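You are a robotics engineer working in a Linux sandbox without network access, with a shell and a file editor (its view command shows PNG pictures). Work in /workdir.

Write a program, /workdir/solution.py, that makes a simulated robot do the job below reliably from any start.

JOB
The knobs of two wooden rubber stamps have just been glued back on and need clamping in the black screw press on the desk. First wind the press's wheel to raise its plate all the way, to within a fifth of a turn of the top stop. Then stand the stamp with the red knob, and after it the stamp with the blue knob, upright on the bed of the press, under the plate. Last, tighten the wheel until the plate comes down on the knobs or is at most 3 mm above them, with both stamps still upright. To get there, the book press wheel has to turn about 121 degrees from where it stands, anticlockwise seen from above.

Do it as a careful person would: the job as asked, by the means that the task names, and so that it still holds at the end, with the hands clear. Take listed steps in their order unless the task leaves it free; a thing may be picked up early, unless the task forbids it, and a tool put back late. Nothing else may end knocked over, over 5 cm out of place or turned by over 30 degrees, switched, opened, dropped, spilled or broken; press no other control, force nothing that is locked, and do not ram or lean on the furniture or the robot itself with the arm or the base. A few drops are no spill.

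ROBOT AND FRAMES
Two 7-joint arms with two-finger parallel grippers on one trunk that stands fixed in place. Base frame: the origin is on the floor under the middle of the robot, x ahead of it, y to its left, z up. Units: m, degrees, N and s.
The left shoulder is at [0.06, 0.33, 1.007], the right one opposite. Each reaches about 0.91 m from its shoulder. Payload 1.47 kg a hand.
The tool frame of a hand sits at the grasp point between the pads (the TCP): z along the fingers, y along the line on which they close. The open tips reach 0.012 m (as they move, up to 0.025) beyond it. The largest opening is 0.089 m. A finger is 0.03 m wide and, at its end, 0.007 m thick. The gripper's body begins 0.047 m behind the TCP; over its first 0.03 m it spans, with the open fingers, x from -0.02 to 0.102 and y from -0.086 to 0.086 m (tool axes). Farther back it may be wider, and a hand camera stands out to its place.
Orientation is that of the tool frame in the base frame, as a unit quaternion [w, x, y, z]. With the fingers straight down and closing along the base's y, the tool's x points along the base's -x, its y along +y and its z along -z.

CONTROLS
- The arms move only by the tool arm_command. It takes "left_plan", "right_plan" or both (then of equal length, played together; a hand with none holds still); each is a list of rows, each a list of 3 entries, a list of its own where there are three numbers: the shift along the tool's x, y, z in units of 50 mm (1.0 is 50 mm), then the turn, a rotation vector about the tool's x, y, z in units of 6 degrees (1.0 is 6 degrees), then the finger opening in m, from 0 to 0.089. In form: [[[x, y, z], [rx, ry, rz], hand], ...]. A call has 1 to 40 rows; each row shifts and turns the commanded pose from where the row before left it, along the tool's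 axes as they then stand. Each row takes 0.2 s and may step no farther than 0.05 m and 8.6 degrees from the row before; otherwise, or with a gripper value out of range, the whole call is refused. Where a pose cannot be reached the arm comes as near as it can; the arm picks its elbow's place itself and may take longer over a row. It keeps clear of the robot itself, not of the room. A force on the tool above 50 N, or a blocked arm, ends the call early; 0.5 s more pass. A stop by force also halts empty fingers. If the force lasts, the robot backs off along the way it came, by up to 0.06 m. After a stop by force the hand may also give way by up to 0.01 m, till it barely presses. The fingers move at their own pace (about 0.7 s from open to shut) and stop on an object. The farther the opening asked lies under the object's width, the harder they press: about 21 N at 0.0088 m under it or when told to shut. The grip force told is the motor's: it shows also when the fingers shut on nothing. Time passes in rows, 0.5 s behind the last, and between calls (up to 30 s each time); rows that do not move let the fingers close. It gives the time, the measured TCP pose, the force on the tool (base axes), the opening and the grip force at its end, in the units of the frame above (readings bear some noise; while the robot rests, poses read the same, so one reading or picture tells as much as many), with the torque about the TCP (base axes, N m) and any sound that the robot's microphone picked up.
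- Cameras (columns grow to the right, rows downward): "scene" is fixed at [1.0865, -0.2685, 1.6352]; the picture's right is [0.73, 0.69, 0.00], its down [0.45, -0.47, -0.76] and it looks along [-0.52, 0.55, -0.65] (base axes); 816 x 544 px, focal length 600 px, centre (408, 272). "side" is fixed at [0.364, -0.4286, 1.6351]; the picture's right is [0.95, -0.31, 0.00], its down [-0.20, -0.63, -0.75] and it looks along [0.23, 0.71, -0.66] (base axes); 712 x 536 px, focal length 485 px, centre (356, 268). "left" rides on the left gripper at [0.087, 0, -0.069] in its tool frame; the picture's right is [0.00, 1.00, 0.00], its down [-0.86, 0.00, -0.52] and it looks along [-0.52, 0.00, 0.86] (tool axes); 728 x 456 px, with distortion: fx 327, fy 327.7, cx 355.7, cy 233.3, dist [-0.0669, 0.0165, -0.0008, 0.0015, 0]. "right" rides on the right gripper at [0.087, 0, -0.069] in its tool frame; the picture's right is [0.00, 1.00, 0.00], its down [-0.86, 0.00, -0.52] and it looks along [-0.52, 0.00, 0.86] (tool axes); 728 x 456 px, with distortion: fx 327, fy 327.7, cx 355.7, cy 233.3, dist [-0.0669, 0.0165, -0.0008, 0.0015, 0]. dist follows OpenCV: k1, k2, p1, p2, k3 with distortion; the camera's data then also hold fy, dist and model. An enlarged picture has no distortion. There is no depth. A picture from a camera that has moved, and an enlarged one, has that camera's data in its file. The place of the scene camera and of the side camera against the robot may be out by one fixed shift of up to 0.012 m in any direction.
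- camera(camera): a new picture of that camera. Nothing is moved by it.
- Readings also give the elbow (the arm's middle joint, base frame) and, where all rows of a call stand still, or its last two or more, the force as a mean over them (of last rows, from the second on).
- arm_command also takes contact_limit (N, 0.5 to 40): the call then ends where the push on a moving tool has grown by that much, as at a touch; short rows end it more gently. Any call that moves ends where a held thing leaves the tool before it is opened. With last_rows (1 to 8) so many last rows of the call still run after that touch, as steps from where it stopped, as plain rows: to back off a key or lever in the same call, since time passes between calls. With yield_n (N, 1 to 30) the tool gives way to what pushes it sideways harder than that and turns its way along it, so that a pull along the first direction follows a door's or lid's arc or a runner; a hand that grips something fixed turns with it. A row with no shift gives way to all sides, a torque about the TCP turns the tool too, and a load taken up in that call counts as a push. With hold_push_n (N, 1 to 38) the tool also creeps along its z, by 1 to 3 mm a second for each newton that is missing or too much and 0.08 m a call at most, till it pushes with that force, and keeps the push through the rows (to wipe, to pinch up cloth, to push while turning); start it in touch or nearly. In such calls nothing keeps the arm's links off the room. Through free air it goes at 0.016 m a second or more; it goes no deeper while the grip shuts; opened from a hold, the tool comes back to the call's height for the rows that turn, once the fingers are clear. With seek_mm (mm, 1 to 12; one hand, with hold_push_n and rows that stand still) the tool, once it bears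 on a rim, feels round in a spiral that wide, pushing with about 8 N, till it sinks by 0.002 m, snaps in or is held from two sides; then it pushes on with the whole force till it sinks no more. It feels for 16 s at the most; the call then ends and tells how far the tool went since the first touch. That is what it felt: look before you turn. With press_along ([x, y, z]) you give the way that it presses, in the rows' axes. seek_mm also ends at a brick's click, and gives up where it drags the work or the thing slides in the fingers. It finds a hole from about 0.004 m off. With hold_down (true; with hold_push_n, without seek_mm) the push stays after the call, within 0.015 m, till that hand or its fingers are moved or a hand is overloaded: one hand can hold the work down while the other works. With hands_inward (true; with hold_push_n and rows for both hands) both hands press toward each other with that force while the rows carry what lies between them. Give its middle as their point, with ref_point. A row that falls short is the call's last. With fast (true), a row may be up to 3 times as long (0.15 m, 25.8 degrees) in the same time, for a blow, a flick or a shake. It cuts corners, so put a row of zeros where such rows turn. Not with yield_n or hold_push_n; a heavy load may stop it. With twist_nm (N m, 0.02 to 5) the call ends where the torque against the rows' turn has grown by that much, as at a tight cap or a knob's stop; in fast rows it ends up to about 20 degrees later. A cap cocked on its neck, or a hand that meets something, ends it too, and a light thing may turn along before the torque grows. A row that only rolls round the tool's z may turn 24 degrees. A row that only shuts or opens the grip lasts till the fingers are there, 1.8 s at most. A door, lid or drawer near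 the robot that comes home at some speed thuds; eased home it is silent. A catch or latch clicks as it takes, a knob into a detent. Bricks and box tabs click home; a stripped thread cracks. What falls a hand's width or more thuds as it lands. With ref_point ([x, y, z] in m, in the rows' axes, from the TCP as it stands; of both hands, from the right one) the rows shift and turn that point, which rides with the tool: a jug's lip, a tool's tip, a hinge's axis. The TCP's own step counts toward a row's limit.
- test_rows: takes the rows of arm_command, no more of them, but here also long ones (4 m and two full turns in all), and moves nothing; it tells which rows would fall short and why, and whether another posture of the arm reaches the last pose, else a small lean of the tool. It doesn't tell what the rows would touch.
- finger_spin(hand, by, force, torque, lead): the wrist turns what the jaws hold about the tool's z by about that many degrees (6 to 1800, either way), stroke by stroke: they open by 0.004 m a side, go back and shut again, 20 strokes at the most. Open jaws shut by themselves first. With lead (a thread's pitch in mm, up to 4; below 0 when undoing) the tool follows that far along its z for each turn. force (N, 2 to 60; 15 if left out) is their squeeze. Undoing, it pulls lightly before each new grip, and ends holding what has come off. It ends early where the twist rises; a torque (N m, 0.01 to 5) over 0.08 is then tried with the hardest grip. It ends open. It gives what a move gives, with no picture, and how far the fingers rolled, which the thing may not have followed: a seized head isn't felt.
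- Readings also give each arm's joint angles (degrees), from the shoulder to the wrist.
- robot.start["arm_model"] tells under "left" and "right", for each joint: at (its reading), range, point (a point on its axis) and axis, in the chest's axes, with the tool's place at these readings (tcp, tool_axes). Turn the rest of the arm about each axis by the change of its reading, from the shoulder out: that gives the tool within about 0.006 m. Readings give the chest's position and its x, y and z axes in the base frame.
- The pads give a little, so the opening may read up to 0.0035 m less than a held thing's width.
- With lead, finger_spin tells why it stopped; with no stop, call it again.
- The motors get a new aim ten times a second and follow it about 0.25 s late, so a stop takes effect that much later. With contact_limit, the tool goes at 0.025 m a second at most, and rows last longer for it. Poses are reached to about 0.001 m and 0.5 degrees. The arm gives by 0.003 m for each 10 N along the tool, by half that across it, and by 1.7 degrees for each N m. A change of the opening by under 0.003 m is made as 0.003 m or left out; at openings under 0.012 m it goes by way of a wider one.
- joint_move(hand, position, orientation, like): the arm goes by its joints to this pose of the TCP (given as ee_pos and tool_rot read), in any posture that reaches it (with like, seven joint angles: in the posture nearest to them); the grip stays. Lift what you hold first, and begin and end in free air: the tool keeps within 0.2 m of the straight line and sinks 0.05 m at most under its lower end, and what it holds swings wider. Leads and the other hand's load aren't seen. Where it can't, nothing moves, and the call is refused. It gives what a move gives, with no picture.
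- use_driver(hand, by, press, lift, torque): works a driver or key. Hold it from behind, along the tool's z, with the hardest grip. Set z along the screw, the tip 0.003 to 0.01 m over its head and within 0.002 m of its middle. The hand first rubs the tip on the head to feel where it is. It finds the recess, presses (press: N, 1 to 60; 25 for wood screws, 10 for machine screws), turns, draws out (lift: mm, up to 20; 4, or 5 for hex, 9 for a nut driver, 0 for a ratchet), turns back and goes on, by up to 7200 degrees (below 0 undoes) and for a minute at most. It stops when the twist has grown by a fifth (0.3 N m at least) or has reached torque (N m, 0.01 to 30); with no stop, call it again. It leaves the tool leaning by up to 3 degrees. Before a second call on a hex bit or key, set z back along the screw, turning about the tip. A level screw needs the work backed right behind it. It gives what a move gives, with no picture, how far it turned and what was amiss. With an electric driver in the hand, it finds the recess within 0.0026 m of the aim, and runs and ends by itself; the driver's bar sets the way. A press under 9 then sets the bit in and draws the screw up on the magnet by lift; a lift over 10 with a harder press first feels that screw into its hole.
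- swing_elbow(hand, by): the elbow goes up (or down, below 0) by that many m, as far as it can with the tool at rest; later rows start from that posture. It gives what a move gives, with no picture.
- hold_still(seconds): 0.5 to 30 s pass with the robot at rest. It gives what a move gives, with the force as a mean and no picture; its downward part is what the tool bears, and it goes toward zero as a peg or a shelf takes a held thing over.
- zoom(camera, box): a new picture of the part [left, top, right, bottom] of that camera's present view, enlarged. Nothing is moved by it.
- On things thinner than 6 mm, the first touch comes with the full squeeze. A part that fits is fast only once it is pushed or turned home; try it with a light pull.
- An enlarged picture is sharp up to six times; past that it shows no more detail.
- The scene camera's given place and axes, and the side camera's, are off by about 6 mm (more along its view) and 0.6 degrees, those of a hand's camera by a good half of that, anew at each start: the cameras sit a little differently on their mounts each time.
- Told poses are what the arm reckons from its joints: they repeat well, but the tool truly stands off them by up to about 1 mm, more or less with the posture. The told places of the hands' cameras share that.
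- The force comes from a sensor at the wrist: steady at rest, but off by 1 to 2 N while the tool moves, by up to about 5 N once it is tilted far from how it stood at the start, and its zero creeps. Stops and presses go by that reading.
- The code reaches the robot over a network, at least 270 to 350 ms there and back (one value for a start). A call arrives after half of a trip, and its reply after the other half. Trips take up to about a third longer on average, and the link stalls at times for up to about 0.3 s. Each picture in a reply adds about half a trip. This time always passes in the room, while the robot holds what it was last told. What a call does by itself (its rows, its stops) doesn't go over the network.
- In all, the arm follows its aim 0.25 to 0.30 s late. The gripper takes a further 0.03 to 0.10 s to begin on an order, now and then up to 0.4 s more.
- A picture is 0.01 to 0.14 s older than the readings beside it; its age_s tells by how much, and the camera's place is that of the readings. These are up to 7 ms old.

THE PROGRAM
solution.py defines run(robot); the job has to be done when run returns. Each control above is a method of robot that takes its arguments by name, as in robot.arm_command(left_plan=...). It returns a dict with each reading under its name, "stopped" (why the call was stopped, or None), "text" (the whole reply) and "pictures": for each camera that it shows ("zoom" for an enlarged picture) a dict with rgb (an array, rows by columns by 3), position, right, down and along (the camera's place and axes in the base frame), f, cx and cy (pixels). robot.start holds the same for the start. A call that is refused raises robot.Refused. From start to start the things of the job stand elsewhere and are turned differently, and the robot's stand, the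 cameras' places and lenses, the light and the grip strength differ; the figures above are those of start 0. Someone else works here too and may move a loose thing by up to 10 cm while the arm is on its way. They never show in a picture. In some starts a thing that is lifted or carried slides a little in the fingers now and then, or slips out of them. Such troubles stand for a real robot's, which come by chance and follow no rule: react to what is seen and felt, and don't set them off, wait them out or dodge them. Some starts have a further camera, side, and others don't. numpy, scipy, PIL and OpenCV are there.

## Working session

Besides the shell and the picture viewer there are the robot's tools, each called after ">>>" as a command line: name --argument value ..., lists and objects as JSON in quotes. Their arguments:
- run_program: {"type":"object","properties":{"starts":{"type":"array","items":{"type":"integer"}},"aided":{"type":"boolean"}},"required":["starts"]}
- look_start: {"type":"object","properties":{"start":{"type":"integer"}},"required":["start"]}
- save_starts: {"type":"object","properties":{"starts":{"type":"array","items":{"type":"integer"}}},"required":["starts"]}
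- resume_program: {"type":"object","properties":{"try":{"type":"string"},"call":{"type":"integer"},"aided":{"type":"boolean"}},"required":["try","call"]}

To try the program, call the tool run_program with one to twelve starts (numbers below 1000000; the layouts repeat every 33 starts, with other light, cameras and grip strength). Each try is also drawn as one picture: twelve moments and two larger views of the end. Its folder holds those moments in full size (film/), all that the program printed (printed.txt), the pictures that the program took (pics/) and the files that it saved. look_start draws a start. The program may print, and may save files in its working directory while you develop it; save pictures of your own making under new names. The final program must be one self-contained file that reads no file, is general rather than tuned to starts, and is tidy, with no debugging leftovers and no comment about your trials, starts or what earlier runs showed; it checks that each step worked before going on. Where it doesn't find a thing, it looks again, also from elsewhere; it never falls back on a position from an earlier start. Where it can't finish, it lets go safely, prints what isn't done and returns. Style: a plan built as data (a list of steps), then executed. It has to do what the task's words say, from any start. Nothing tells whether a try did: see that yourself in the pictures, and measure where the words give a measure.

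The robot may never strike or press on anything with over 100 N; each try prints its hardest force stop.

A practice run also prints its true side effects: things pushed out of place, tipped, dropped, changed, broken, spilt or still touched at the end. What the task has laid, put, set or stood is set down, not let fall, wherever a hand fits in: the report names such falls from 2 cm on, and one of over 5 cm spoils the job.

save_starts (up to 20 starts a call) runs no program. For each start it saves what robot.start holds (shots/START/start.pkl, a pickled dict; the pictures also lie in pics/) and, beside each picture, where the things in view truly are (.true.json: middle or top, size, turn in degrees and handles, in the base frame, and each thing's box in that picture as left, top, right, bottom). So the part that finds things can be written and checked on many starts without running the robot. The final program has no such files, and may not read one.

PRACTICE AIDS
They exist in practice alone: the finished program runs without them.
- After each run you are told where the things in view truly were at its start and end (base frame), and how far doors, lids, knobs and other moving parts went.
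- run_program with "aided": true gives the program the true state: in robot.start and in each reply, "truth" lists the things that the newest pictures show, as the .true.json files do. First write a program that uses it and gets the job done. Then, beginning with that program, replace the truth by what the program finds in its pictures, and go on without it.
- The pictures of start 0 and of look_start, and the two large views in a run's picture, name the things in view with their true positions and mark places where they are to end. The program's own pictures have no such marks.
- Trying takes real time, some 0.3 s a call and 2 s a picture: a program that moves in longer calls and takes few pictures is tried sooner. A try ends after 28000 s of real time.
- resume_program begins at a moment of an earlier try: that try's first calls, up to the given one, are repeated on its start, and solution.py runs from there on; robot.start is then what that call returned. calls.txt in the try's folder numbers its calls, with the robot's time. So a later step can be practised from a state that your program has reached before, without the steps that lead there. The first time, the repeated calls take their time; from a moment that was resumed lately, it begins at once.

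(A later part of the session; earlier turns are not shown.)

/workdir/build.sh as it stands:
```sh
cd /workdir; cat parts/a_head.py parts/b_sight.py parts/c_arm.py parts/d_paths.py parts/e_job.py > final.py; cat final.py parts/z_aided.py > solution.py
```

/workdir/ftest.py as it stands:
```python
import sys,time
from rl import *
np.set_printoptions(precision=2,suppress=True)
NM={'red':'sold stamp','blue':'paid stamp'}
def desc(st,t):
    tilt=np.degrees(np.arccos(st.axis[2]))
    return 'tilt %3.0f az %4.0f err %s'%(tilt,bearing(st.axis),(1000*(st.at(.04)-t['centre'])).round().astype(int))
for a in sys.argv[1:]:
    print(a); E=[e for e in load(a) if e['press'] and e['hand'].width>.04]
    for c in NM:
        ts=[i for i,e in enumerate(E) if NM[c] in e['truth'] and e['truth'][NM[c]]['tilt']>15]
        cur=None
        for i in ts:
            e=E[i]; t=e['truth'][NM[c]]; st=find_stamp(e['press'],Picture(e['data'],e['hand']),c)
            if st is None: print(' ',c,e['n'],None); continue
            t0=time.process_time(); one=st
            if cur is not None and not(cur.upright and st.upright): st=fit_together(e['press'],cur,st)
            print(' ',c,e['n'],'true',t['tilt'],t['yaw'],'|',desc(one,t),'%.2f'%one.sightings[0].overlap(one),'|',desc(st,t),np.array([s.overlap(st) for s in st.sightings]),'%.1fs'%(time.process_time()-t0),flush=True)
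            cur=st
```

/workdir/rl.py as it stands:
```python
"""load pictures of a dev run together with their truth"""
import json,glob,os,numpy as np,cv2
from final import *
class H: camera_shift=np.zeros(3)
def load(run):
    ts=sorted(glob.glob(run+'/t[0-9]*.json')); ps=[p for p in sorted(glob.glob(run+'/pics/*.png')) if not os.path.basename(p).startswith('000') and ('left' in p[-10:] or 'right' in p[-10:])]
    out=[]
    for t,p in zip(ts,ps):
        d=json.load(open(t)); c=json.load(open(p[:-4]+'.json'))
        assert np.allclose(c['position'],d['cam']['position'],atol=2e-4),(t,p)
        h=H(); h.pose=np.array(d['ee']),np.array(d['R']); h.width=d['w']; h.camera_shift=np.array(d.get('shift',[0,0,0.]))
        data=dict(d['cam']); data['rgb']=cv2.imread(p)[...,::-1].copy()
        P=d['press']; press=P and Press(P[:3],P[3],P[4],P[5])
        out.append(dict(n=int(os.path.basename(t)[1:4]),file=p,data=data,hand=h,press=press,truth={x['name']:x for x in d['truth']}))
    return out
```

```bash
cd /workdir && for s in 1 6 30; do echo == $s; grep -E "TRIAL|RESULT|WAY (ways_over|topple).*\{|HELD|left the tool|Could" runs/024_start$s/log.txt | cut -c1-110; done; OMP_NUM_THREADS=1 python3 ftest.py runs/024_start20 | cut -c1-170 | head -40
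```

```text
== 1
TRIAL blue {'topple': True, 'a': 197.53307266738827, 'kind': 'flat'}
  WAY topple_ways  0.8s ({'grasp': [0.836, 0.0, -0.548], 'hold': [0.0, 0.0, 0.008], 'azimuth': 0.592, 'slant':
  HELD 0.0830 (3, array([-8.3, -1.1, 15.5]))
  HELD 0.0815 (89, array([-8.3, -1.8, 15.6]))
  WAY ways_over_desk turn 0.5s ({'grasp': [0.977, 0.049, -0.209], 'hold': [0.0, 0.0, 0.017], 'azimuth': 83.586
  HELD 0.0972 (91, array([20.8, -0.9, 22.8]))
  HELD 0.0962 (93, array([20.8, -2.2, 23.4]))
  WAY ways_over_desk right 0.5s ({'grasp': [0.849, -0.012, -0.529], 'hold': [0.0, 0.0, 0.017], 'azimuth': -29.
  HELD 0.0977 (91, array([19.6, -1. , 30. ]))
  HELD 0.1019 (3, array([18.9, -0.9, 30.2]))
RESULT ([0.602, 0.08, 0.8], 0)
TRIAL blue {'topple': True, 'a': np.float64(60.86722463605422), 'kind': 'near', 'free': False}
  WAY topple_ways  3.5s ({'grasp': [0.674, 0.0, -0.739], 'hold': [0.0, 0.0, 0.008], 'azimuth': -8.865, 'slant'
  HELD 0.0723 (3, array([-5.2, -1.2, 16.9]))
RESULT ([0.579, 0.302, 0.8], 0)
TRIAL blue {'topple': True, 'a': 27.717176047131446, 'kind': 'lean', 'free': False}
  WAY topple_ways  1.1s ({'grasp': [0.705, 0.0, -0.709], 'hold': [0.0, 0.0, 0.008], 'azimuth': 61.741, 'slant'
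  HELD 0.0776 (3, array([-5.4, -0.7, 17.8]))
  HELD 0.0767 (91, array([-6.3, -1.3, 17.5]))
  WAY ways_over_desk free 0.5s ({'grasp': [1.0, 0.005, 0.0], 'hold': [0.027, -0.048, 0.017], 'azimuth': 60.064
  HELD 0.1016 (92, array([ 29.6, -27.8,  12.3]))
  HELD 0.1006 (90, array([ 30.8, -27.5,  13.4]))
  WAY ways_over_desk right 0.5s ({'grasp': [0.977, 0.044, -0.208], 'hold': [0.0, 0.0, 0.017], 'azimuth': 18.83
  HELD 0.0884 (91, array([-19. ,  -0.9,  22.7]))
  HELD 0.0913 (4, array([-18.7,  -0.8,  23.3]))
RESULT ([0.574, 0.051, 0.8], 0)
TRIAL blue {'topple': True, 'a': 36.83253811559729, 'kind': 'lean', 'free': False}
  WAY topple_ways  4.3s ({'grasp': [0.966, 0.0, -0.259], 'hold': [0.0, 0.0, 0.008], 'azimuth': 56.122, 'slant'
  HELD 0.0918 (2, array([-10.2,  -1.2,  13.1]))
  HELD 0.0903 (90, array([-10.7,  -1.4,  13. ]))
  WAY ways_over_desk right 0.4s ({'grasp': [0.93, 0.228, -0.288], 'hold': [0.0, 0.0, 0.017], 'azimuth': -57.18
  WAY ways_over_desk right 0.5s ({'grasp': [0.934, -0.279, -0.224], 'hold': [0.0, 0.0, 0.017], 'azimuth': 34.5
  HELD 0.0923 (65, array([-18.6,  -0.6,  24.2]))
  HELD 0.0933 (3, array([-18.8,  -0.3,  24.6]))
RESULT ([0.578, 0.055, 0.8], 0)
== 6
TRIAL blue {'topple': True, 'a': 288.66286346208824, 'kind': 'flat'}
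  WAY topple_ways  0.6s ({'grasp': [0.977, 0.0, -0.214], 'hold': [0.0, 0.0, 0.008], 'azimuth': -61.463, 'slant
  HELD 0.0903 (0, array([-12.6,  -0.8,   5.6]))
  HELD 0.0884 (90, array([-11.9,   0.5,   6.3]))
  WAY ways_over_desk free 0.5s ({'grasp': [0.994, 0.107, 0.0], 'hold': [-0.027, 0.048, 0.014], 'azimuth': -54.
  WAY ways_over_desk free 0.5s ({'grasp': [1.0, -0.02, 0.0], 'hold': [-0.027, 0.048, 0.018], 'azimuth': -6.694
  WAY ways_over_desk free 0.5s ({'grasp': [0.983, 0.181, 0.0], 'hold': [-0.027, 0.048, 0.012], 'azimuth': 13.8
  WAY ways_over_desk free 0.4s ({'grasp': [0.984, -0.178, 0.0], 'hold': [-0.027, 0.048, 0.022], 'azimuth': -13
  HELD 0.0498 (91, array([-28.8,  28.9,  22.6]))
  HELD 0.0679 (90, array([-29.3,  29.3,  34.2]))
  WAY ways_over_desk right 1.3s ({'grasp': [0.967, 0.011, -0.254], 'hold': [0.0, 0.0, 0.017], 'azimuth': -29.2
  WAY ways_over_desk right 0.5s ({'grasp': [0.953, 0.012, -0.301], 'hold': [0.0, 0.0, 0.017], 'azimuth': 52.96
  HELD 0.0908 (91, array([-18.3,   0.8,  22.7]))
  HELD 0.0942 (1, array([-19.9,  -0.9,  23.2]))
RESULT ([0.603, 0.062, 0.8], 0)
TRIAL blue {'topple': True, 'a': np.float64(48.512516464172464), 'kind': 'near', 'free': False}
  WAY topple_ways  1.3s ({'grasp': [0.984, 0.0, -0.18], 'hold': [0.0, 0.0, 0.008], 'azimuth': 39.189, 'slant':
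  HELD 0.0898 (1, array([-13.8,  -0.7,   6.2]))
#212 382 arm_c l [0.6229 0.1221 0.879 ] F [1.3 0.4 0.4] w 0.0 [ 42  30  -9 101 -54  58 135]  stopped in row 11
RESULT ([0.621, 0.1, 0.8], 0)
TRIAL blue {'topple': True, 'a': -32.513418512909354, 'kind': 'lean', 'free': False}
  WAY topple_ways  3.5s ({'grasp': [0.968, 0.0, -0.251], 'hold': [0.0, 0.0, 0.008], 'azimuth': 27.176, 'slant'
  HELD 0.0854 (0, array([-14.4,  -0.8,   6. ]))
  HELD 0.0840 (86, array([-13.8,  -0.5,   7.1]))
  WAY ways_over_desk free 0.6s ({'grasp': [1.0, 0.028, 0.0], 'hold': [-0.027, -0.048, 0.018], 'azimuth': -90.0
  HELD 0.0566 (90, array([-27.6, -28.5,  17.3]))
  HELD 0.0557 (90, array([-32.8, -29.1,  29. ]))
  WAY ways_over_desk right 0.6s ({'grasp': [0.833, 0.015, -0.553], 'hold': [0.0, 0.0, 0.017], 'azimuth': -114.
  WAY ways_over_desk right 0.6s ({'grasp': [0.878, 0.002, -0.478], 'hold': [0.0, 0.0, 0.017], 'azimuth': -19.5
  WAY ways_over_desk right 0.5s ({'grasp': [0.911, -0.043, -0.409], 'hold': [0.0, 0.0, 0.017], 'azimuth': -130
  HELD 0.0527 (92, array([-17.5,  -0.3,  25.5]))
  HELD 0.0947 (0, array([-17.7,  -0.5,  26.1]))
RESULT ([0.607, 0.13, 0.8], 0)
TRIAL blue {'topple': True, 'a': 43.40918705824889, 'kind': 'lean', 'free': False}
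  WAY topple_ways  1.3s ({'grasp': [0.966, 0.0, -0.26], 'hold': [0.0, 0.0, 0.008], 'azimuth': 54.243, 'slant':
  HELD 0.0894 (0, array([-13.4,  -0.4,   8. ]))
  HELD 0.0874 (85, array([-12.2,  -0.5,  10.4]))
  WAY ways_over_desk free 0.9s ({'grasp': [0.989, 0.146, 0.0], 'hold': [0.027, -0.048, 0.013], 'azimuth': 51.5
  HELD 0.1025 (91, array([ 25. , -29.2,  12.2]))
  HELD 0.1030 (89, array([ 25.1, -29.6,  11.9]))
  WAY ways_over_desk right 0.7s ({'grasp': [0.945, 0.021, -0.327], 'hold': [0.0, 0.0, 0.017], 'azimuth': -69.0
  HELD 0.0879 (91, array([-18.4,  -0.5,  23. ]))
  HELD 0.0933 (1, array([-20.2,  -0.6,  24. ]))
RESULT ([0.587, 0.179, 0.8], 0)
== 30
TRIAL blue {'topple': True, 'a': 241.97733413838694, 'kind': 'flat'}
  WAY topple_ways  1.1s ({'grasp': [0.756, 0.0, -0.654], 'hold': [0.0, 0.0, 0.008], 'azimuth': -60.458, 'slant
  HELD 0.0781 (0, array([-8.3,  0.3, 16.6]))
#74 141 arm_c r [ 0.5299 -0.2717  0.8794] F [-0.6 -0.6  0.2] w 0.0 [-79 -14  91 138 -12  28 130]  stopped in r
  WAY ways_over_desk free 0.7s ({'grasp': [1.0, 0.028, 0.0], 'hold': [0.027, 0.048, 0.018], 'azimuth': 29.815,
  WAY ways_over_desk turn 0.5s ({'grasp': [0.999, -0.039, 0.02], 'hold': [0.0, 0.0, 0.017], 'azimuth': 26.052,
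  WAY ways_over_desk turn 0.5s ({'grasp': [0.998, -0.046, 0.038], 'hold': [0.0, 0.0, 0.017], 'azimuth': -5.592
  WAY ways_over_desk turn 0.5s ({'grasp': [0.993, 0.115, 0.024], 'hold': [0.0, 0.0, 0.017], 'azimuth': 7.33, '
  HELD 0.0933 (61, array([-21.3,   0. ,  17. ]))
  HELD 0.0913 (91, array([-22.6,  -0.2,  17.6]))
  WAY ways_over_desk right 0.5s ({'grasp': [0.97, -0.121, -0.21], 'hold': [0.0, 0.0, 0.017], 'azimuth': 85.486
  WAY ways_over_desk right 0.4s ({'grasp': [0.952, -0.109, -0.285], 'hold': [0.0, 0.0, 0.017], 'azimuth': 53.8
  HELD 0.0884 (91, array([-19.5,   0.4,  22.3]))
  HELD 0.0933 (1, array([-18.7,   0.5,  22.5]))
RESULT ([0.669, -0.176, 0.8], 0)
TRIAL blue {'topple': True, 'a': np.float64(-56.73415475959061), 'kind': 'near', 'free': False}
  WAY topple_ways  0.8s ({'grasp': [0.68, 0.0, -0.733], 'hold': [0.0, 0.0, 0.008], 'azimuth': -47.779, 'slant'
  HELD 0.0742 (0, array([-8. ,  0.2, 16.6]))
  HELD 0.0000 (86, array([-7.6,  0.3, 17.6]))
  WAY ways_over_desk free 0.5s ({'grasp': [0.951, 0.311, 0.0], 'hold': [0.026, 0.048, 0.025], 'azimuth': -2.34
  HELD 0.0991 (91, array([26.1, 28.8, 24.8]))
  HELD 0.1001 (90, array([26.1, 28.8, 24.7]))
  WAY ways_over_desk right 0.5s ({'grasp': [0.856, 0.026, -0.516], 'hold': [0.0, 0.0, 0.017], 'azimuth': 104.5
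  HELD 0.0000 (92, array([-16.3,   0.3,  27.5]))
#212 396 arm_c r [ 0.5161 -0.3277  0.841 ] F [ 0.3 -0.7 -1. ] w 0.0 [  20    2  -26  144   80   28 -120]  stop
  WAY ways_over_desk right 1.5s ({'grasp': [0.896, 0.053, -0.441], 'hold': [0.0, 0.0, 0.017], 'azimuth': 27.28
  WAY ways_over_desk turn 0.5s ({'grasp': [0.955, -0.095, 0.28], 'hold': [0.0, 0.0, 0.017], 'azimuth': 74.395,
  HELD 0.0791 (92, array([19.1, -0.7, 10.4]))
  HELD 0.0786 (90, array([19.8, -0.6, 11. ]))
  WAY ways_over_desk right 0.7s ({'grasp': [0.873, 0.029, -0.487], 'hold': [0.0, 0.0, 0.017], 'azimuth': 115.1
  WAY ways_over_desk right 0.5s ({'grasp': [0.898, -0.0, -0.439], 'hold': [0.0, 0.0, 0.017], 'azimuth': 68.526
  HELD 0.0986 (91, array([18. ,  0.1, 25.4]))
  HELD 0.0000 (6, array([15.3,  0.8, 32.7]))
RESULT ([0.574, -0.238, 0.8], 0)
TRIAL blue {'topple': True, 'a': 21.291091944392974, 'kind': 'lean', 'free': False}
  WAY topple_ways  1.0s ({'grasp': [0.811, 0.0, -0.585], 'hold': [0.0, 0.0, 0.008], 'azimuth': -59.638, 'slant
  HELD 0.0801 (0, array([-10.3,   0.5,  14.5]))
  HELD 0.0757 (90, array([-9.5,  0.1, 14.6]))
  WAY ways_over_desk right 0.6s ({'grasp': [0.948, 0.033, -0.316], 'hold': [0.0, 0.0, 0.017], 'azimuth': 94.17
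  HELD 0.0703 (91, array([-18.9,  -0.6,  23.9]))
  HELD 0.0967 (6, array([-16.7,  -0.2,  29. ]))
RESULT ([0.496, -0.354, 0.8], 0)
TRIAL blue {'topple': True, 'a': -16.194367398366055, 'kind': 'lean', 'free': False}
  WAY topple_ways  3.8s ({'grasp': [0.87, 0.0, -0.494], 'hold': [0.0, 0.0, 0.008], 'azimuth': -98.9, 'slant': 
  HELD 0.0815 (0, array([-12.1,  -0.2,  11.7]))
  HELD 0.0806 (90, array([-11.9,   0.8,  11.6]))
  WAY ways_over_desk free 0.9s ({'grasp': [1.0, 0.019, 0.0], 'hold': [0.027, 0.048, 0.018], 'azimuth': -85.327
  HELD 0.0984 (91, array([26.6, 29.3, 17.2]))
  HELD 0.0981 (91, array([26. , 28.8, 17.8]))
  WAY ways_over_desk right 0.6s ({'grasp': [0.933, 0.004, -0.359], 'hold': [0.0, 0.0, 0.017], 'azimuth': -35.9
  HELD 0.0864 (91, array([-18.5,  -0.2,  24.2]))
  HELD 0.0830 (1, array([-28. ,   0.1,  25. ]))
RESULT ([0.521, -0.325, 0.8], 0)
runs/024_start20
  blue 96 true 108 -121.0 | tilt 112 az -122 err [ 1 -1  0] 0.90 | tilt 112 az -122 err [ 1 -1  0] [0.9] 0.0s
  blue 108 true 108 -121.0 | tilt  98 az -113 err [-4  3 -5] 0.92 | tilt 109 az -121 err [ 0 -2  1] [0.91 0.96] 0.2s
  blue 110 None
  blue 111 None
  blue 124 true 108 -121.0 | tilt  90 az -122 err [-1  0 -9] 0.91 | tilt 108 az -120 err [-1  0  0] [0.86 0.95 0.92] 0.3s
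  blue 133 true 108 -121.0 | tilt  97 az -113 err [-3  2 -6] 0.93 | tilt 106 az -119 err [-1  0 -1] [0.95 0.93 0.94] 0.3s
  blue 135 true 108 -121.0 | tilt  90 az -100 err [-9  2 -8] 0.92 | tilt 106 az -119 err [-1  0 -1] [0.92 0.95 0.93] 0.3s
  blue 146 true 108 134.0 | tilt 100 az  147 err [ 1  7 -5] 0.95 | tilt 100 az  147 err [ 1  7 -5] [0.95] 0.0s
  blue 160 true 108 134.0 | tilt 110 az  130 err [ 1 -1 -1] 0.92 | tilt 103 az  138 err [-1  0 -1] [0.88 0.88] 0.2s
  blue 162 true 108 134.0 | tilt 113 az  134 err [ 1 -2  0] 0.90 | tilt 107 az  135 err [-1  0  0] [0.81 0.93 0.91] 0.3s
  blue 211 true 108 -122.0 | tilt  90 az  140 err [-2  4 -7] 0.77 | tilt  90 az  140 err [-2  4 -7] [0.77] 0.0s
  blue 221 true 108 -122.0 | tilt 101 az  143 err [ 1  5 -4] 0.91 | tilt 106 az  141 err [0 2 0] [0.82 0.9 ] 0.2s
  blue 223 true 108 -122.0 | tilt 106 az   59 err [ -2 -20  -2] 0.79 | tilt 106 az   59 err [ -2 -20  -2] [0.79] 0.4s
  blue 224 true 108 -122.0 | tilt 105 az   52 err [ -5 -16  -2] 0.79 | tilt 105 az   44 err [ -9 -13  -2] [0.82 0.82] 0.3s
  blue 242 true 108 -122.0 | tilt  90 az  156 err [ 5  8 -7] 0.90 | tilt  90 az  156 err [ 5  8 -7] [0.9] 0.3s
  blue 243 true 108 -122.0 | tilt  91 az  156 err [ 4  9 -7] 0.90 | tilt  82 az  167 err [-1  3 -1] [0.95 0.95] 0.2s
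  blue 251 true 108 -122.0 | tilt  90 az  145 err [ 1  6 -7] 0.91 | tilt 104 az  140 err [-1  3  0] [0.91 0.91 0.92] 0.3s
  blue 252 true 108 -122.0 | tilt  90 az  145 err [ 1  6 -7] 0.92 | tilt 103 az  139 err [-1  3 -1] [0.9  0.93 0.94] 0.3s
  blue 260 true 108 -122.0 | tilt  90 az  157 err [ 4 10 -7] 0.89 | tilt 103 az  139 err [-1  3 -1] [0.93 0.94 0.89] 0.4s
  blue 262 None
  blue 263 None
  blue 274 true 108 -122.0 | tilt  90 az  140 err [-1  3 -7] 0.90 | tilt 105 az  137 err [-2  1  3] [0.92 0.87 0.93] 0.3s
  blue 282 true 108 -122.0 | tilt  90 az  152 err [ 4  8 -7] 0.89 | tilt 105 az  137 err [-2  1  2] [0.89 0.94 0.91] 0.3s
  blue 284 true 108 -122.0 | tilt 106 az   53 err [ -4 -17  -2] 0.81 | tilt 106 az   53 err [ -4 -17  -2] [0.81] 0.3s
  blue 285 true 108 -122.0 | tilt 107 az   65 err [  0 -19  -1] 0.81 | tilt 106 az   39 err [-10 -13  -1] [0.83 0.82] 0.2s
  blue 298 true 108 -122.0 | tilt  99 az  136 err [ 0 -2 -4] 0.90 | tilt  84 az  135 err [-4  2  7] [0.82 0.81 0.88] 0.3s
  blue 301 true 108 -122.0 | tilt 111 az  134 err [-1 -1  0] 0.92 | tilt 105 az  137 err [-1  0  2] [0.58 0.94 0.92] 0.3s
  blue 302 true 108 -122.0 | tilt 110 az  134 err [ 1 -1  0] 0.93 | tilt 108 az  136 err [-2  1  2] [0.96 0.95 0.95] 0.3s
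  blue 310 true 108 -122.0 | tilt  91 az  146 err [ 3  4 -7] 0.90 | tilt 108 az  135 err [-2  0  2] [0.95 0.95 0.9 ] 0.3s
  blue 312 None
  blue 313 true 108 -122.0 | tilt 114 az   57 err [ -2 -20   1] 0.83 | tilt 105 az  137 err [-1  0  2] [0.93 0.92 0.79] 0.3s
  blue 318 true 108 -122.0 | tilt  90 az  151 err [ 4  6 -7] 0.89 | tilt 106 az  136 err [-3 -1  5] [0.93 0.8  0.91] 0.4s
  blue 320 true 108 -122.0 | tilt 110 az   52 err [ -3 -18   0] 0.78 | tilt 110 az   52 err [ -3 -18   0] [0.78] 0.3s
  blue 321 None
  blue 329 true 108 -122.0 | tilt  96 az  138 err [ 1  1 -5] 0.89 | tilt  88 az  135 err [-4  1  7] [0.78 0.8 ] 0.2s
  blue 334 true 108 -122.0 | tilt 109 az  134 err [ 0 -1  0] 0.92 | tilt 108 az  137 err [1 0 0] [0.52 0.9  0.92] 0.3s
  blue 335 true 108 -122.0 | tilt 110 az  135 err [ 0 -1  0] 0.93 | tilt 108 az  135 err [-3  1  1] [0.93 0.95 0.94] 0.2s
  blue 343 true 108 -122.0 | tilt  92 az  152 err [ 5  7 -7] 0.88 | tilt 107 az  136 err [-2  0  1] [0.94 0.95 0.9 ] 0.3s
  blue 345 true 108 -122.0 | tilt 104 az   49 err [ -6 -16  -2] 0.80 | tilt 104 az   49 err [ -6 -16  -2] [0.8] 0.3s
```

```bash
cd /workdir && sh build.sh && wc -l final.py solution.py && ls runs | tail -5 && cat parts/a_head.py
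```

```text
  1356 final.py
  1425 solution.py
  2781 total
023_start32
024_start1
024_start20
024_start30
024_start6
"""Clamp two rubber stamps in a screw press.

The press is found by fitting its outline to the pictures, the stamps by the
outline of their coloured knobs.  Every move is first played through on a
model of the arm.  PLAN, at the end, lists the steps.

Units are m, degrees and N.  The press frame has its origin on the desk under
the screw, x towards the back of the press and z up.
"""
from functools import cache, partial

import cv2
import numpy as np
from scipy import optimize
from scipy.sparse import csgraph
from scipy.spatial.transform import Rotation

UP = np.array([0.0, 0.0, 1.0])

DESK_Z = 0.76                   # where the search begins

# The press.
BED = (0.13, 0.19)              # half depth, half width
BED_TOP = 0.026
PLATE = (0.12, 0.14)
PLATE_UNDER = 0.126             # at the top stop
PLATE_THICK = 0.014
PITCH = 0.025                   # travel of the plate in one turn
WHEEL_RADIUS = 0.11
WHEEL_Z = 0.291
CRANK_GRIP_Z = 0.342
CRANK_TOP = 0.362
RAISE_TURN = 121.0              # anticlockwise, as the job says

# Kept clear, whatever stands there: behind the press, beside the desk, and the rest of the desk.
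SURROUNDINGS = [(0.72, 0, 0.5, 2, 0, 0, 2), (0, 1.5, 2, 1, 0, 0, 0.55),
                (0.3, -1.53, 0.48, 1, 0, 0, 0.15), (0.3, -0.6, 0.28, 0.38, 0, 0, 0.12)]
DESK_AIR = (0, 0, 0.3, 1, 0, 0, 0.085)      # where a stamp may stand unseen
DOORSTEP = -0.18                # x of a stamp that is just clear of the bed

# Views for a hand's camera: target in the press frame, distance, elevation.
PRESS_VIEWS = [((0, 0, 0.15), 0.42, 42), ((-0.03, -0.03, 0.15), 0.45, 72)]
SEARCH_VIEWS = [((-0.07, 0, 0.07), 0.27, 24), ((-0.2, -0.15, 0), 0.35, 65), ((-0.15, -0.42, 0), 0.35, 65),
                ((-0.2, 0.12, 0), 0.35, 65), ((-0.05, 0, 0.07), 0.3, 20)]

# A stamp: height over its foot and radius, up the knob.
KNOB = np.array([[0.021, 0.0078], [0.032, 0.0069], [0.043, 0.006], [0.061, 0.0138], [0.075, 0.012], [0.079, 0.003]])
BULB_Z, BULB_RADIUS = KNOB[3]
STAMP_HEIGHT = 0.08
BLOCK_RADIUS = 0.034
BLOCK_TOP = 0.021
KNOB_GRIP_Z, LYING_GRIP_Z = 0.052, 0.059
LYING_Z = 0.015                 # of its axis, when it has fallen over
OTHER = {"red": "blue", "blue": "red"}

# The hand.
WIDE, AJAR, NARROW, HOLDING, SHUT = 0.089, 0.056, 0.046, 0.028, 0.0
STAMP_WIDTH, CRANK_WIDTH = (0.018, 0.032), (0.016, 0.03)    # openings that tell of a good grip
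KNOB_AHEAD, CRANK_AHEAD = 0.011, 0.003                      # how far beyond the TCP they are held
TIP_AHEAD, TIP_HALF_WIDTH = 0.0137, 0.011                   # of the wide open fingers
CAMERA_AT, CAMERA_DIP = np.array([0.087, 0, -0.069]), 31.2
GIVE = 0.00015                  # of the arm, for each newton
HARDEST_PUSH = 36.0             # on the crank
STROKE = 35.0                   # the wheel's turn between two grips


class Trouble(Exception):
    """A step did not work."""


class NoWay(Trouble):
    """The empty hand did not get to where a step wanted it; nothing is harmed."""


class Hopeless(Trouble):
    """A step did not work in any of the ways that were tried."""


# ---------------------------------------------------------------- geometry

def unit(v):
    return v / np.linalg.norm(v, axis=-1, keepdims=True)


def wrap(angle):
    return (angle + 180.0) % 360.0 - 180.0


def heading(angle):
    """Level unit vector(s) in the direction of angle."""
    a = np.radians(angle)
    return np.stack([np.cos(a), np.sin(a), np.zeros_like(a)], -1)


def bearing(v):
    return np.degrees(np.arctan2(v[..., 1], v[..., 0]))


def yawed(angle):
    """Rotation(s) about the vertical."""
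    x = heading(angle)
    return np.stack([x, heading(angle + 90.0), np.broadcast_to(UP, x.shape)], -1)


def tool_axes(azimuth, dip):
    """Fingers along azimuth and dip below level, closing level, camera on top."""
    azimuth, dip = np.broadcast_arrays(azimuth, dip)
    ahead, d = heading(azimuth), np.radians(dip)[..., None]
    z = np.cos(d) * ahead - np.sin(d) * UP
    x = np.sin(d) * ahead + np.cos(d) * UP
    return np.stack([x, np.cross(z, x), z], -1)


def turn_between(a, b):
    """Rotation vector(s) in a's axes, in radians, from a to b."""
    return Rotation.from_matrix(np.swapaxes(a, -1, -2) @ b).as_rotvec()


def between(start, end, step, turn):
    """The poses that lead from start to end in even steps."""
    (p0, r0), (p1, r1) = start, end
    spin = turn_between(r0, r1)
    need = max(np.linalg.norm(p1 - p0, axis=-1).max() / step,
               np.degrees(np.linalg.norm(spin, axis=-1).max()) / turn)
    n = max(1, int(np.ceil(need)))
    return [(p0 + (p1 - p0) * k / n, r0 @ Rotation.from_rotvec(spin * k / n).as_matrix())
            for k in range(1, n + 1)]


class Press:
    """Where the press stands, and how its wheel and plate stand."""

    def __init__(self, origin, yaw, drop=RAISE_TURN / 360.0 * PITCH, crank=None):
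        self.origin, self.yaw = np.array(origin, float), float(yaw)
        self.drop = drop        # of the plate below the top stop
        self.crank = crank      # its direction from the screw, in the press frame

    def world(self, points):
        return self.origin + np.asarray(points, float) @ yawed(self.yaw).T

    def local(self, points):
        return (points - self.origin) @ yawed(self.yaw)

    def crank_at(self, angle, z=CRANK_GRIP_Z):
        return self.world(WHEEL_RADIUS * heading(angle) + z * UP)

    def turn_to(self, angle):
        """Note that the crank has come to angle by less than half a turn."""
        if self.crank is not None:
            self.drop -= wrap(angle - self.crank) / 360 * PITCH
        self.crank = angle

    def on_bed(self, point):
        return bool(np.all(np.abs(self.local(point)[:2]) < BED))

    def roofs(self, points):
        """Whether the plate is in the way of a hand that comes down to these points."""
        return np.all(np.abs(self.local(points)[..., :2]) < np.array(PLATE) + 0.02, -1)

    def under_plate(self, stamp):
        return stamp.upright and bool(np.all(np.abs(self.local(stamp.foot)[:2]) < np.array(PLATE) - 0.028))

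    def way_out(self, points, tool):
        """The level shift, against the way that the fingers point, that brings points clear of the bed."""
        ahead, local = unit(tool[..., 2] * (1 - UP)), self.local(points)
        inside = np.maximum(local[..., 0] - DOORSTEP, 0) * (np.abs(local[..., 1]) < BED[1])
        return -(inside / np.maximum(ahead @ heading(self.yaw), 0.5))[..., None] * ahead

    def solids(self, crank=True):
        """Upright prisms: x, y, half depth, half width, corner radius, bottom, top."""
        under = PLATE_UNDER - self.drop
        solids = [(0, 0, *BED, 0, 0, BED_TOP),
                  (0, 0, *PLATE, 0, under, under + PLATE_THICK),
                  (0, 0, 0, 0.165, 0.027, 0, 0.23),
                  (0, 0, 0, 0, WHEEL_RADIUS + 0.01, WHEEL_Z - 0.01, WHEEL_Z + 0.012)]
        if crank and self.crank is None:
            solids.append((0, 0, 0, 0, WHEEL_RADIUS + 0.015, WHEEL_Z, CRANK_TOP))
        elif crank:
            solids.append((*WHEEL_RADIUS * heading(self.crank)[:2], 0, 0, 0.015, WHEEL_Z, CRANK_TOP))
        return solids


class Stamp:
    """A stamp's place: the middle of its foot, its axis from foot to knob, and the sightings that told them."""

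    def __init__(self, foot, axis=UP, sightings=()):
        self.foot, self.axis = np.array(foot, float), unit(np.array(axis, float))
        self.sightings = list(sightings)

    def at(self, height):
        return self.foot + height * self.axis

    def world(self, points):
        side = unit(np.cross(self.axis, [1.0, 0, 0] if self.upright else UP))
        return self.foot + points @ [side, np.cross(self.axis, side), self.axis]

    @property
    def upright(self):
        return self.axis[2] > 0.9

    def solids(self, press):
        x, y, z = press.local(self.foot)
        if self.upright:
            return [(x, y, 0, 0, BLOCK_RADIUS, 0, z + BLOCK_TOP), (x, y, 0, 0, 0.015, 0, z + STAMP_HEIGHT)]
        parts = [(press.local(self.at(height)), radius) for height, radius in ((0.01, 0.034), (0.06, 0.02))]
        return [(p[0], p[1], 0, 0, radius, 0, p[2] + 0.018) for p, radius in parts]


def distance_to(solids, points):
    """Distance of points (press frame) from the nearest prism or the desk."""
    nearest = points[..., 2].copy()
    for x, y, depth, width, radius, bottom, top in solids:
        dx, dy = np.abs(points[..., 0] - x) - depth, np.abs(points[..., 1] - y) - width
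        side = np.hypot(np.maximum(dx, 0), np.maximum(dy, 0)) - radius
        rise = np.maximum(bottom - points[..., 2], points[..., 2] - top)
        np.minimum(nearest, np.hypot(np.maximum(side, 0), np.maximum(rise, 0)), out=nearest)
    return nearest
```

```bash
cd /workdir && cat parts/b_sight.py
```

```text
# ---------------------------------------------------------------- seeing

SPHERE = unit(np.array([(x, y, z) for x in (-1, 0, 1) for y in (-1, 0, 1) for z in (-1, 0, 1) if x or y or z], float))


def box(x, y, z):
    return np.array([(a, b, c) for a in x for b in y for c in z], float)


def tubes(line, radius):
    return [np.vstack([a + radius * SPHERE, b + radius * SPHERE]) for a, b in zip(line, line[1:])]


def lathe(profile):
    """A convex body of revolution from (height, radius) pairs."""
    return np.vstack([radius * heading(np.arange(0.0, 360, 30)) + z * UP for z, radius in profile])


KNOB_PARTS = [lathe(KNOB[:3]), lathe(KNOB[2:])]
BLOCK = box((-0.03, 0.03), (-LYING_Z, LYING_Z), (0, BLOCK_TOP))


def plate_part(press):
    under = PLATE_UNDER - press.drop
    return press.world(box((-PLATE[0], PLATE[0]), (-PLATE[1], PLATE[1]), (under, under + PLATE_THICK)))


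def black_parts(press):
    """The black parts of the press, each as the corners of a convex body."""
    half = np.array([(0, 0.165, 0.03), (0, 0.165, 0.158), (0, 0.152, 0.19), (0, 0.12, 0.203)])
    parts = [box((-BED[0] + 0.001, BED[0] - 0.001), (-BED[1] + 0.001, BED[1] - 0.001), (0.001, BED_TOP - 0.001)),
             lathe([(0.177, 0.027), (0.235, 0.027)])]
    parts += tubes(np.vstack([half, half[::-1] * [1, -1, 1]]), 0.016)
    parts += tubes(WHEEL_RADIUS * heading((press.crank or 0) + np.linspace(0, 360, 17)) + WHEEL_Z * UP, 0.0075)
    return [press.world(part) for part in parts] + [plate_part(press)]


def maximise(score, guess, steps, calls):
    simplex = np.vstack([np.zeros(len(steps)), np.eye(len(steps))])
    found = optimize.minimize(lambda x: -score(guess + x * steps), simplex[0], method="Nelder-Mead",
                              options={"initial_simplex": simplex, "maxfev": calls, "xatol": 0.02, "fatol": 1e9})
    return guess + found.x * steps, -found.fun


class Picture:
    """A picture without distortion, and its camera.  A hand's own fingers count as unseen."""

    def __init__(self, data, hand=None):
        self.eye = np.array(data["position"], float)
        self.axes = Rotation.from_matrix([data["right"], data["down"], data["along"]]).as_matrix()
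        self.lens = np.array([[data["f"], 0, data["cx"]], [0, data.get("fy", data["f"]), data["cy"]], [0, 0, 1.0]])
        rgb = cv2.undistort(np.ascontiguousarray(data["rgb"]), self.lens, np.array(data.get("dist", [0.0] * 5)))
        self.logs = np.log(cv2.GaussianBlur(rgb.astype(np.float32), (0, 0), 0.8) + 8)
        self.seen = np.ones(rgb.shape[:2], np.float32)
        if hand is not None:
            self.eye += hand.pose[1] @ hand.camera_shift
            y = hand.width / 2
            finger = np.vstack([box((-0.017, 0.017), (y, y + 0.01), (0.024 - 0.1 * y,)),
                                box((-0.017, 0.017), (y, y + 0.02), (-0.02,)),
                                box((-0.017, 0.017), (y, y + 0.06), (-0.05,))])
            self.seen -= self.cover([hand.pose[0] + finger * [1, side, 1] @ hand.pose[1].T for side in (1, -1)])

    def project(self, points):
        seen = (points - self.eye) @ (self.lens @ self.axes).T
        return np.where(seen[..., 2:] > 0.005, seen[..., :2] / np.maximum(seen[..., 2:], 0.005), -1e4)

    def on_level(self, pixel, z):
        """Where the ray through a pixel comes down to the height z."""
        ray = np.linalg.solve(self.lens @ self.axes, [*pixel, 1.0])
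        return self.eye + ray * (z - self.eye[2]) / min(ray[2], -1e-6)

    def sample(self, image, points):
        """The image's values where the points show; zero outside it."""
        pixels = self.project(points).astype(np.float32)
        rows = pixels.reshape(len(pixels), -1, 2)
        return cv2.remap(image, rows, None, cv2.INTER_LINEAR).reshape(pixels.shape[:-1] + image.shape[2:])

    def cover(self, parts):
        """The share of each pixel that some convex bodies cover."""
        mask = np.zeros(self.seen.shape, np.uint8)
        for part in parts:
            pixels = self.project(part)
            if np.abs(pixels).max() < 1e4:
                cv2.fillConvexPoly(mask, cv2.convexHull(np.rint(16 * pixels).astype(np.int32)), 1, cv2.LINE_8, 4)
        return mask

    def darkness(self):
        """From 1 for black to -1 for bright, against the picture's own brightness."""
        red = self.logs[..., 0]
        return np.clip((np.median(red) - 0.45 - red) / 0.25, -1, 1) * self.seen

    def darker(self, reach):
        """From 1 to -1: how much darker each pixel is than those within reach pixels of it."""
        bright = np.exp(self.logs[..., 0])
        around = cv2.GaussianBlur(bright, (0, 0), reach)
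        return np.tanh(5 * (around - bright) / around) * self.seen

    def painted(self, colour):
        """Which pixels have the colour of that knob, even where it mirrors the desk, and which have it in full."""
        red, green, blue = np.moveaxis(self.logs, 2, 0)
        purple = red + blue - 2 * green      # about the same for wood, black and white
        purple -= np.median(purple) + 4 * np.exp(-green)
        if colour == "red":
            return (purple > 0.14) & (red - blue > 0.4), (purple > 0.3) & (red - blue > 0.7)
        return ((purple > 0.14) | (red - blue < -0.25)) & (red - blue < 0.5), (purple > 0.14) & (red - blue < -0.1)


def search_press(pictures):
    """The likeliest places of the press: black, with brighter ground all round it."""
    rim = heading(np.arange(0.0, 360, 22.5))
    edge = np.array([(x, y, 0) for x in np.linspace(-1, 1, 5) for y in np.linspace(-1, 1, 7) if 1 in (abs(x), abs(y))])
    black = np.vstack([edge * [BED[0] - 0.02, BED[1] - 0.02, 0] + BED_TOP * UP,
                       edge * [PLATE[0] - 0.02, PLATE[1] - 0.02, 0] + PLATE_UNDER * UP, WHEEL_RADIUS * rim + WHEEL_Z * UP])
    ground = np.vstack([edge * [BED[0] + 0.03, BED[1] + 0.03, 0], (WHEEL_RADIUS + 0.03) * rim + WHEEL_Z * UP])
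    places = box(np.arange(0, 1.25, 0.025), np.arange(-1.25, 1.25, 0.025), (DESK_Z,))
    places = places[np.abs(np.hypot(*places.T[:2]) - 0.85) < 0.4]
    views = [(picture, cv2.GaussianBlur(picture.darkness(), (0, 0), 3)) for picture in pictures]
    yaws = bearing(places) + np.arange(-80, 81, 10)[:, None]
    scores = np.zeros(yaws.shape)
    for row, yaw in zip(scores, yaws):
        inside, outside = (places[:, None] + points @ yawed(yaw).transpose(0, 2, 1) for points in (black, ground))
        for picture, dark in views:
            row += np.minimum(picture.sample(dark, inside).mean(1), 0.5 - picture.sample(dark, outside).mean(1))
    best = np.argmax(scores.max(0))
    return [Press(places[best], yaws[np.argmax(scores[:, best]), best] + turn) for turn in (0, -40, 40)]


def fit_press(press, pictures, step):
    """Move the press until its black parts cover the dark of the pictures; also gives how well they do."""
    views = [(picture, picture.darker(1000 * step) + 10 * step * picture.darkness()) for picture in pictures]
    weights = [1 / max(int(picture.cover(black_parts(press)).sum()), 5000) for picture in pictures]

    def moved(x):
        return Press(x[:3], x[3], press.drop, press.crank)

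    def score(x):
        parts = black_parts(moved(x))
        return np.dot(weights, [cv2.sumElems(dark * picture.cover(parts))[0] for picture, dark in views]) / len(views)

    x, match = maximise(score, np.array([*press.origin, press.yaw]), step * np.array([1, 1, 0.5, 250]), 200)
    return moved(x), match


def find_crank(press, pictures, angles):
    """The angle at which a brown crank stands out best from what lies behind it, and how well."""
    radii = WHEEL_RADIUS + np.linspace(-0.006, 0.006, 7)
    feet = press.world((radii[:, None, None] * heading(angles)).reshape(-1, 3))
    round_head = np.arange(0.0, 360, 30)
    z = np.r_[np.full(12, 0.349), 0.315, 0.315, 0.327, 0.327, 0.338, 0.338]
    radius = np.r_[np.full(12, 0.012), 0.009, 0.009, 0.0102, 0.0102, 0.0113, 0.0113][:, None]
    across, upward, _ = heading(np.r_[round_head, [0, 180] * 3]).T
    middles = feet[:, None] + z[:, None] * UP
    spokes = heading(angles[:, None] + np.repeat([0, 90, 180, 270], 6)) * np.tile(np.linspace(0.04, 0.095, 6), 4)[:, None]
    spokes = press.world(spokes + WHEEL_Z * UP)
    score = np.zeros(len(angles))
    for picture in pictures:
        ray = unit(middles - picture.eye)
        side = unit(np.cross(ray, UP))
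        outward = across[:, None] * side + upward[:, None] * np.cross(side, ray)
        gap = 0.001 + 2 * np.linalg.norm(press.origin + WHEEL_Z * UP - picture.eye) / picture.lens[0, 0]
        inner, outer = (picture.sample(picture.logs, middles + (radius + s) * outward) for s in (-gap, gap))
        red, green, blue = np.moveaxis(inner, 2, 0)
        brown = np.clip((red - green - 0.15) / 0.2, 0, 1) * np.clip((red - green - 0.6 * (green - blue)) / 0.15, 0, 1)
        contrast = np.tanh(np.linalg.norm(outer - inner, axis=2) / 0.4)
        score += (brown * contrast).mean(1).reshape(len(radii), -1).max(0)
        reach = 0.01 * picture.lens[0, 0] / np.linalg.norm(press.origin + WHEEL_Z * UP - picture.eye)
        score += 0.5 * picture.sample(picture.darker(reach), spokes).mean(1)
    return angles[np.argmax(score)], score.max() / len(pictures)


class Sighting:
    """The patch that a knob covers in a picture, and the part of that picture in which it can show."""

    def __init__(self, picture, patch, seen):
        self.picture, self.patch, self.seen = picture, patch, seen
        self.area = cv2.countNonZero(patch)

    def overlap(self, stamp):
        knob = self.picture.cover([stamp.world(part) for part in KNOB_PARTS])
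        if (self.picture.eye - stamp.at(BLOCK_TOP)) @ stamp.axis < 0:
            knob &= 1 - self.picture.cover([stamp.world(BLOCK)])
        both, shown = cv2.countNonZero(knob & self.patch), cv2.countNonZero(knob & self.seen)
        return both / (self.area + shown - both)

    def match(self, stamp):
        """The overlap, less what speaks against a stamp that is partly hidden or lies aslant."""
        hidden = 1 - self.picture.sample(self.seen, stamp.world(np.vstack(KNOB_PARTS))).mean()
        return self.overlap(stamp) - (0.25 * hidden if stamp.upright else hidden + 0.15 * abs(stamp.axis[2]))


def find_stamp(press, picture, colour):
    """The stamp, upright or fallen, whose knob best fits a patch of that colour on the desk; else None."""
    paint, full = picture.painted(colour)
    seen = (picture.seen > picture.cover([plate_part(press)])).astype(np.uint8)
    _, labels, stats, middles = cv2.connectedComponentsWithStats(paint.astype(np.uint8))
    best, best_match = None, 0.6
    for label in np.flatnonzero(stats[1:, cv2.CC_STAT_AREA] >= 40) + 1:
        sighting = Sighting(picture, (labels == label) & seen, seen)
        near = np.array([picture.on_level(middles[label], press.origin[2] + z) for z in (0.015, 0.05, 0.085)])
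        x, y, _ = press.local(near).T
        size = sighting.area * (np.linalg.norm(near - picture.eye, axis=1) / picture.lens[0, 0]) ** 2
        likely = (-0.36 < x) & (x < 0.15) & (-0.66 < y) & (y < 0.33) & (0.0002 < size) & (size < 0.0025)
        whole = sighting.area > 0.6 * stats[label, cv2.CC_STAT_AREA]
        if likely.any() and whole and full[sighting.patch > 0].mean() > 0.25:
            for stamp, fit in stamp_fits(press, picture, middles[label], sighting.match):
                if fit > best_match:
                    best, best_match = Stamp(stamp.foot, stamp.axis, [sighting]), fit
    return best


def stamp_fits(press, picture, pixel, match):
    """For each way that a stamp can rest, the best fit near a pixel and its match."""
    fits = []
    bonus = 0.25 * np.linalg.norm(picture.on_level(pixel, press.origin[2]) - picture.eye)
    for level in press.origin[2] + np.array([0, BED_TOP]):
        guess = picture.on_level(pixel, level + 0.055)[:2]
        x, fit = maximise(lambda x: match(Stamp([*x, level])), guess, np.array([0.005, 0.005]), 60)
        if press.on_bed(np.array([*x, level])) == (level > press.origin[2]):
            fits.append((Stamp([*x, level]), fit + bonus))
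    if max((fit for _, fit in fits), default=0) > 0.88:
        return fits
    for level in press.origin[2] + BULB_RADIUS + np.array([0, BED_TOP]):
        def fallen(x, z=level):
            axis = tool_axes(x[2], np.clip(x[3], -25, 25))[:, 2]
            return Stamp([*x[:2], z] - BULB_Z * axis, axis)

        middle = picture.on_level(pixel, level)
        starts = [np.array([*(middle + 0.008 * heading(a))[:2], a, 0]) for a in np.arange(0.0, 360, 30)]
        guess = max(starts, key=lambda x: match(fallen(x)))
        x, fit = maximise(lambda x: match(fallen(x)), guess, np.array([0.004, 0.004, 15, 10]), 150)
        if press.on_bed(fallen(x).at(BULB_Z)) == (level > press.origin[2] + BED_TOP):
            fits.append((fallen(x), fit))
    return fits


def fit_together(press, earlier, latest):
    """The stamp, resting in whatever way, that fits the close sightings of two finds; latest if none does."""
    sightings = [sighting for sighting in earlier.sightings[-2:] + latest.sightings
                 if np.linalg.norm(sighting.picture.eye - latest.foot) < 0.45]
    if len(sightings) < 2 or np.linalg.norm(earlier.at(BULB_Z) - latest.at(BULB_Z)) > 0.06:
        return latest

    def posed(guess, x):
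        axis = unit(guess.world(np.array([*x[3:], 1.0])) - guess.foot)
        return Stamp(guess.at(BULB_Z) + x[:3] - BULB_Z * axis, axis, sightings)

    def score(stamp):
        gap = distance_to(press.solids(), press.local(stamp.world(np.vstack([BLOCK, *KNOB_PARTS])))).min()
        return np.mean([sighting.overlap(stamp) for sighting in sightings]) - (gap / 0.025) ** 2

    def improved(guess):
        steps = np.array([0.005, 0.005, 0.005, 0.25, 0.25])
        return posed(guess, maximise(lambda x: score(posed(guess, x)), np.zeros(5), steps, 150)[0])

    best = improved(max(map(improved, (earlier, latest)), key=score))
    return best if sightings[-1].overlap(best) > sightings[-1].overlap(latest) - 0.1 and score(best) > 0.7 else latest


def knob_level(hand, colour):
    """How high the top of a held knob shows between the fingers, in about m; zero if it doesn't show."""
    picture = hand.picture()
    rows, _ = np.nonzero(picture.painted(colour)[1] & picture.cover([hand.pose[0] + 0.035 * SPHERE]))
    return 0.16 * (len(picture.seen) - np.percentile(rows, 3)) / picture.lens[1, 1] if len(rows) > 200 else 0.0
```

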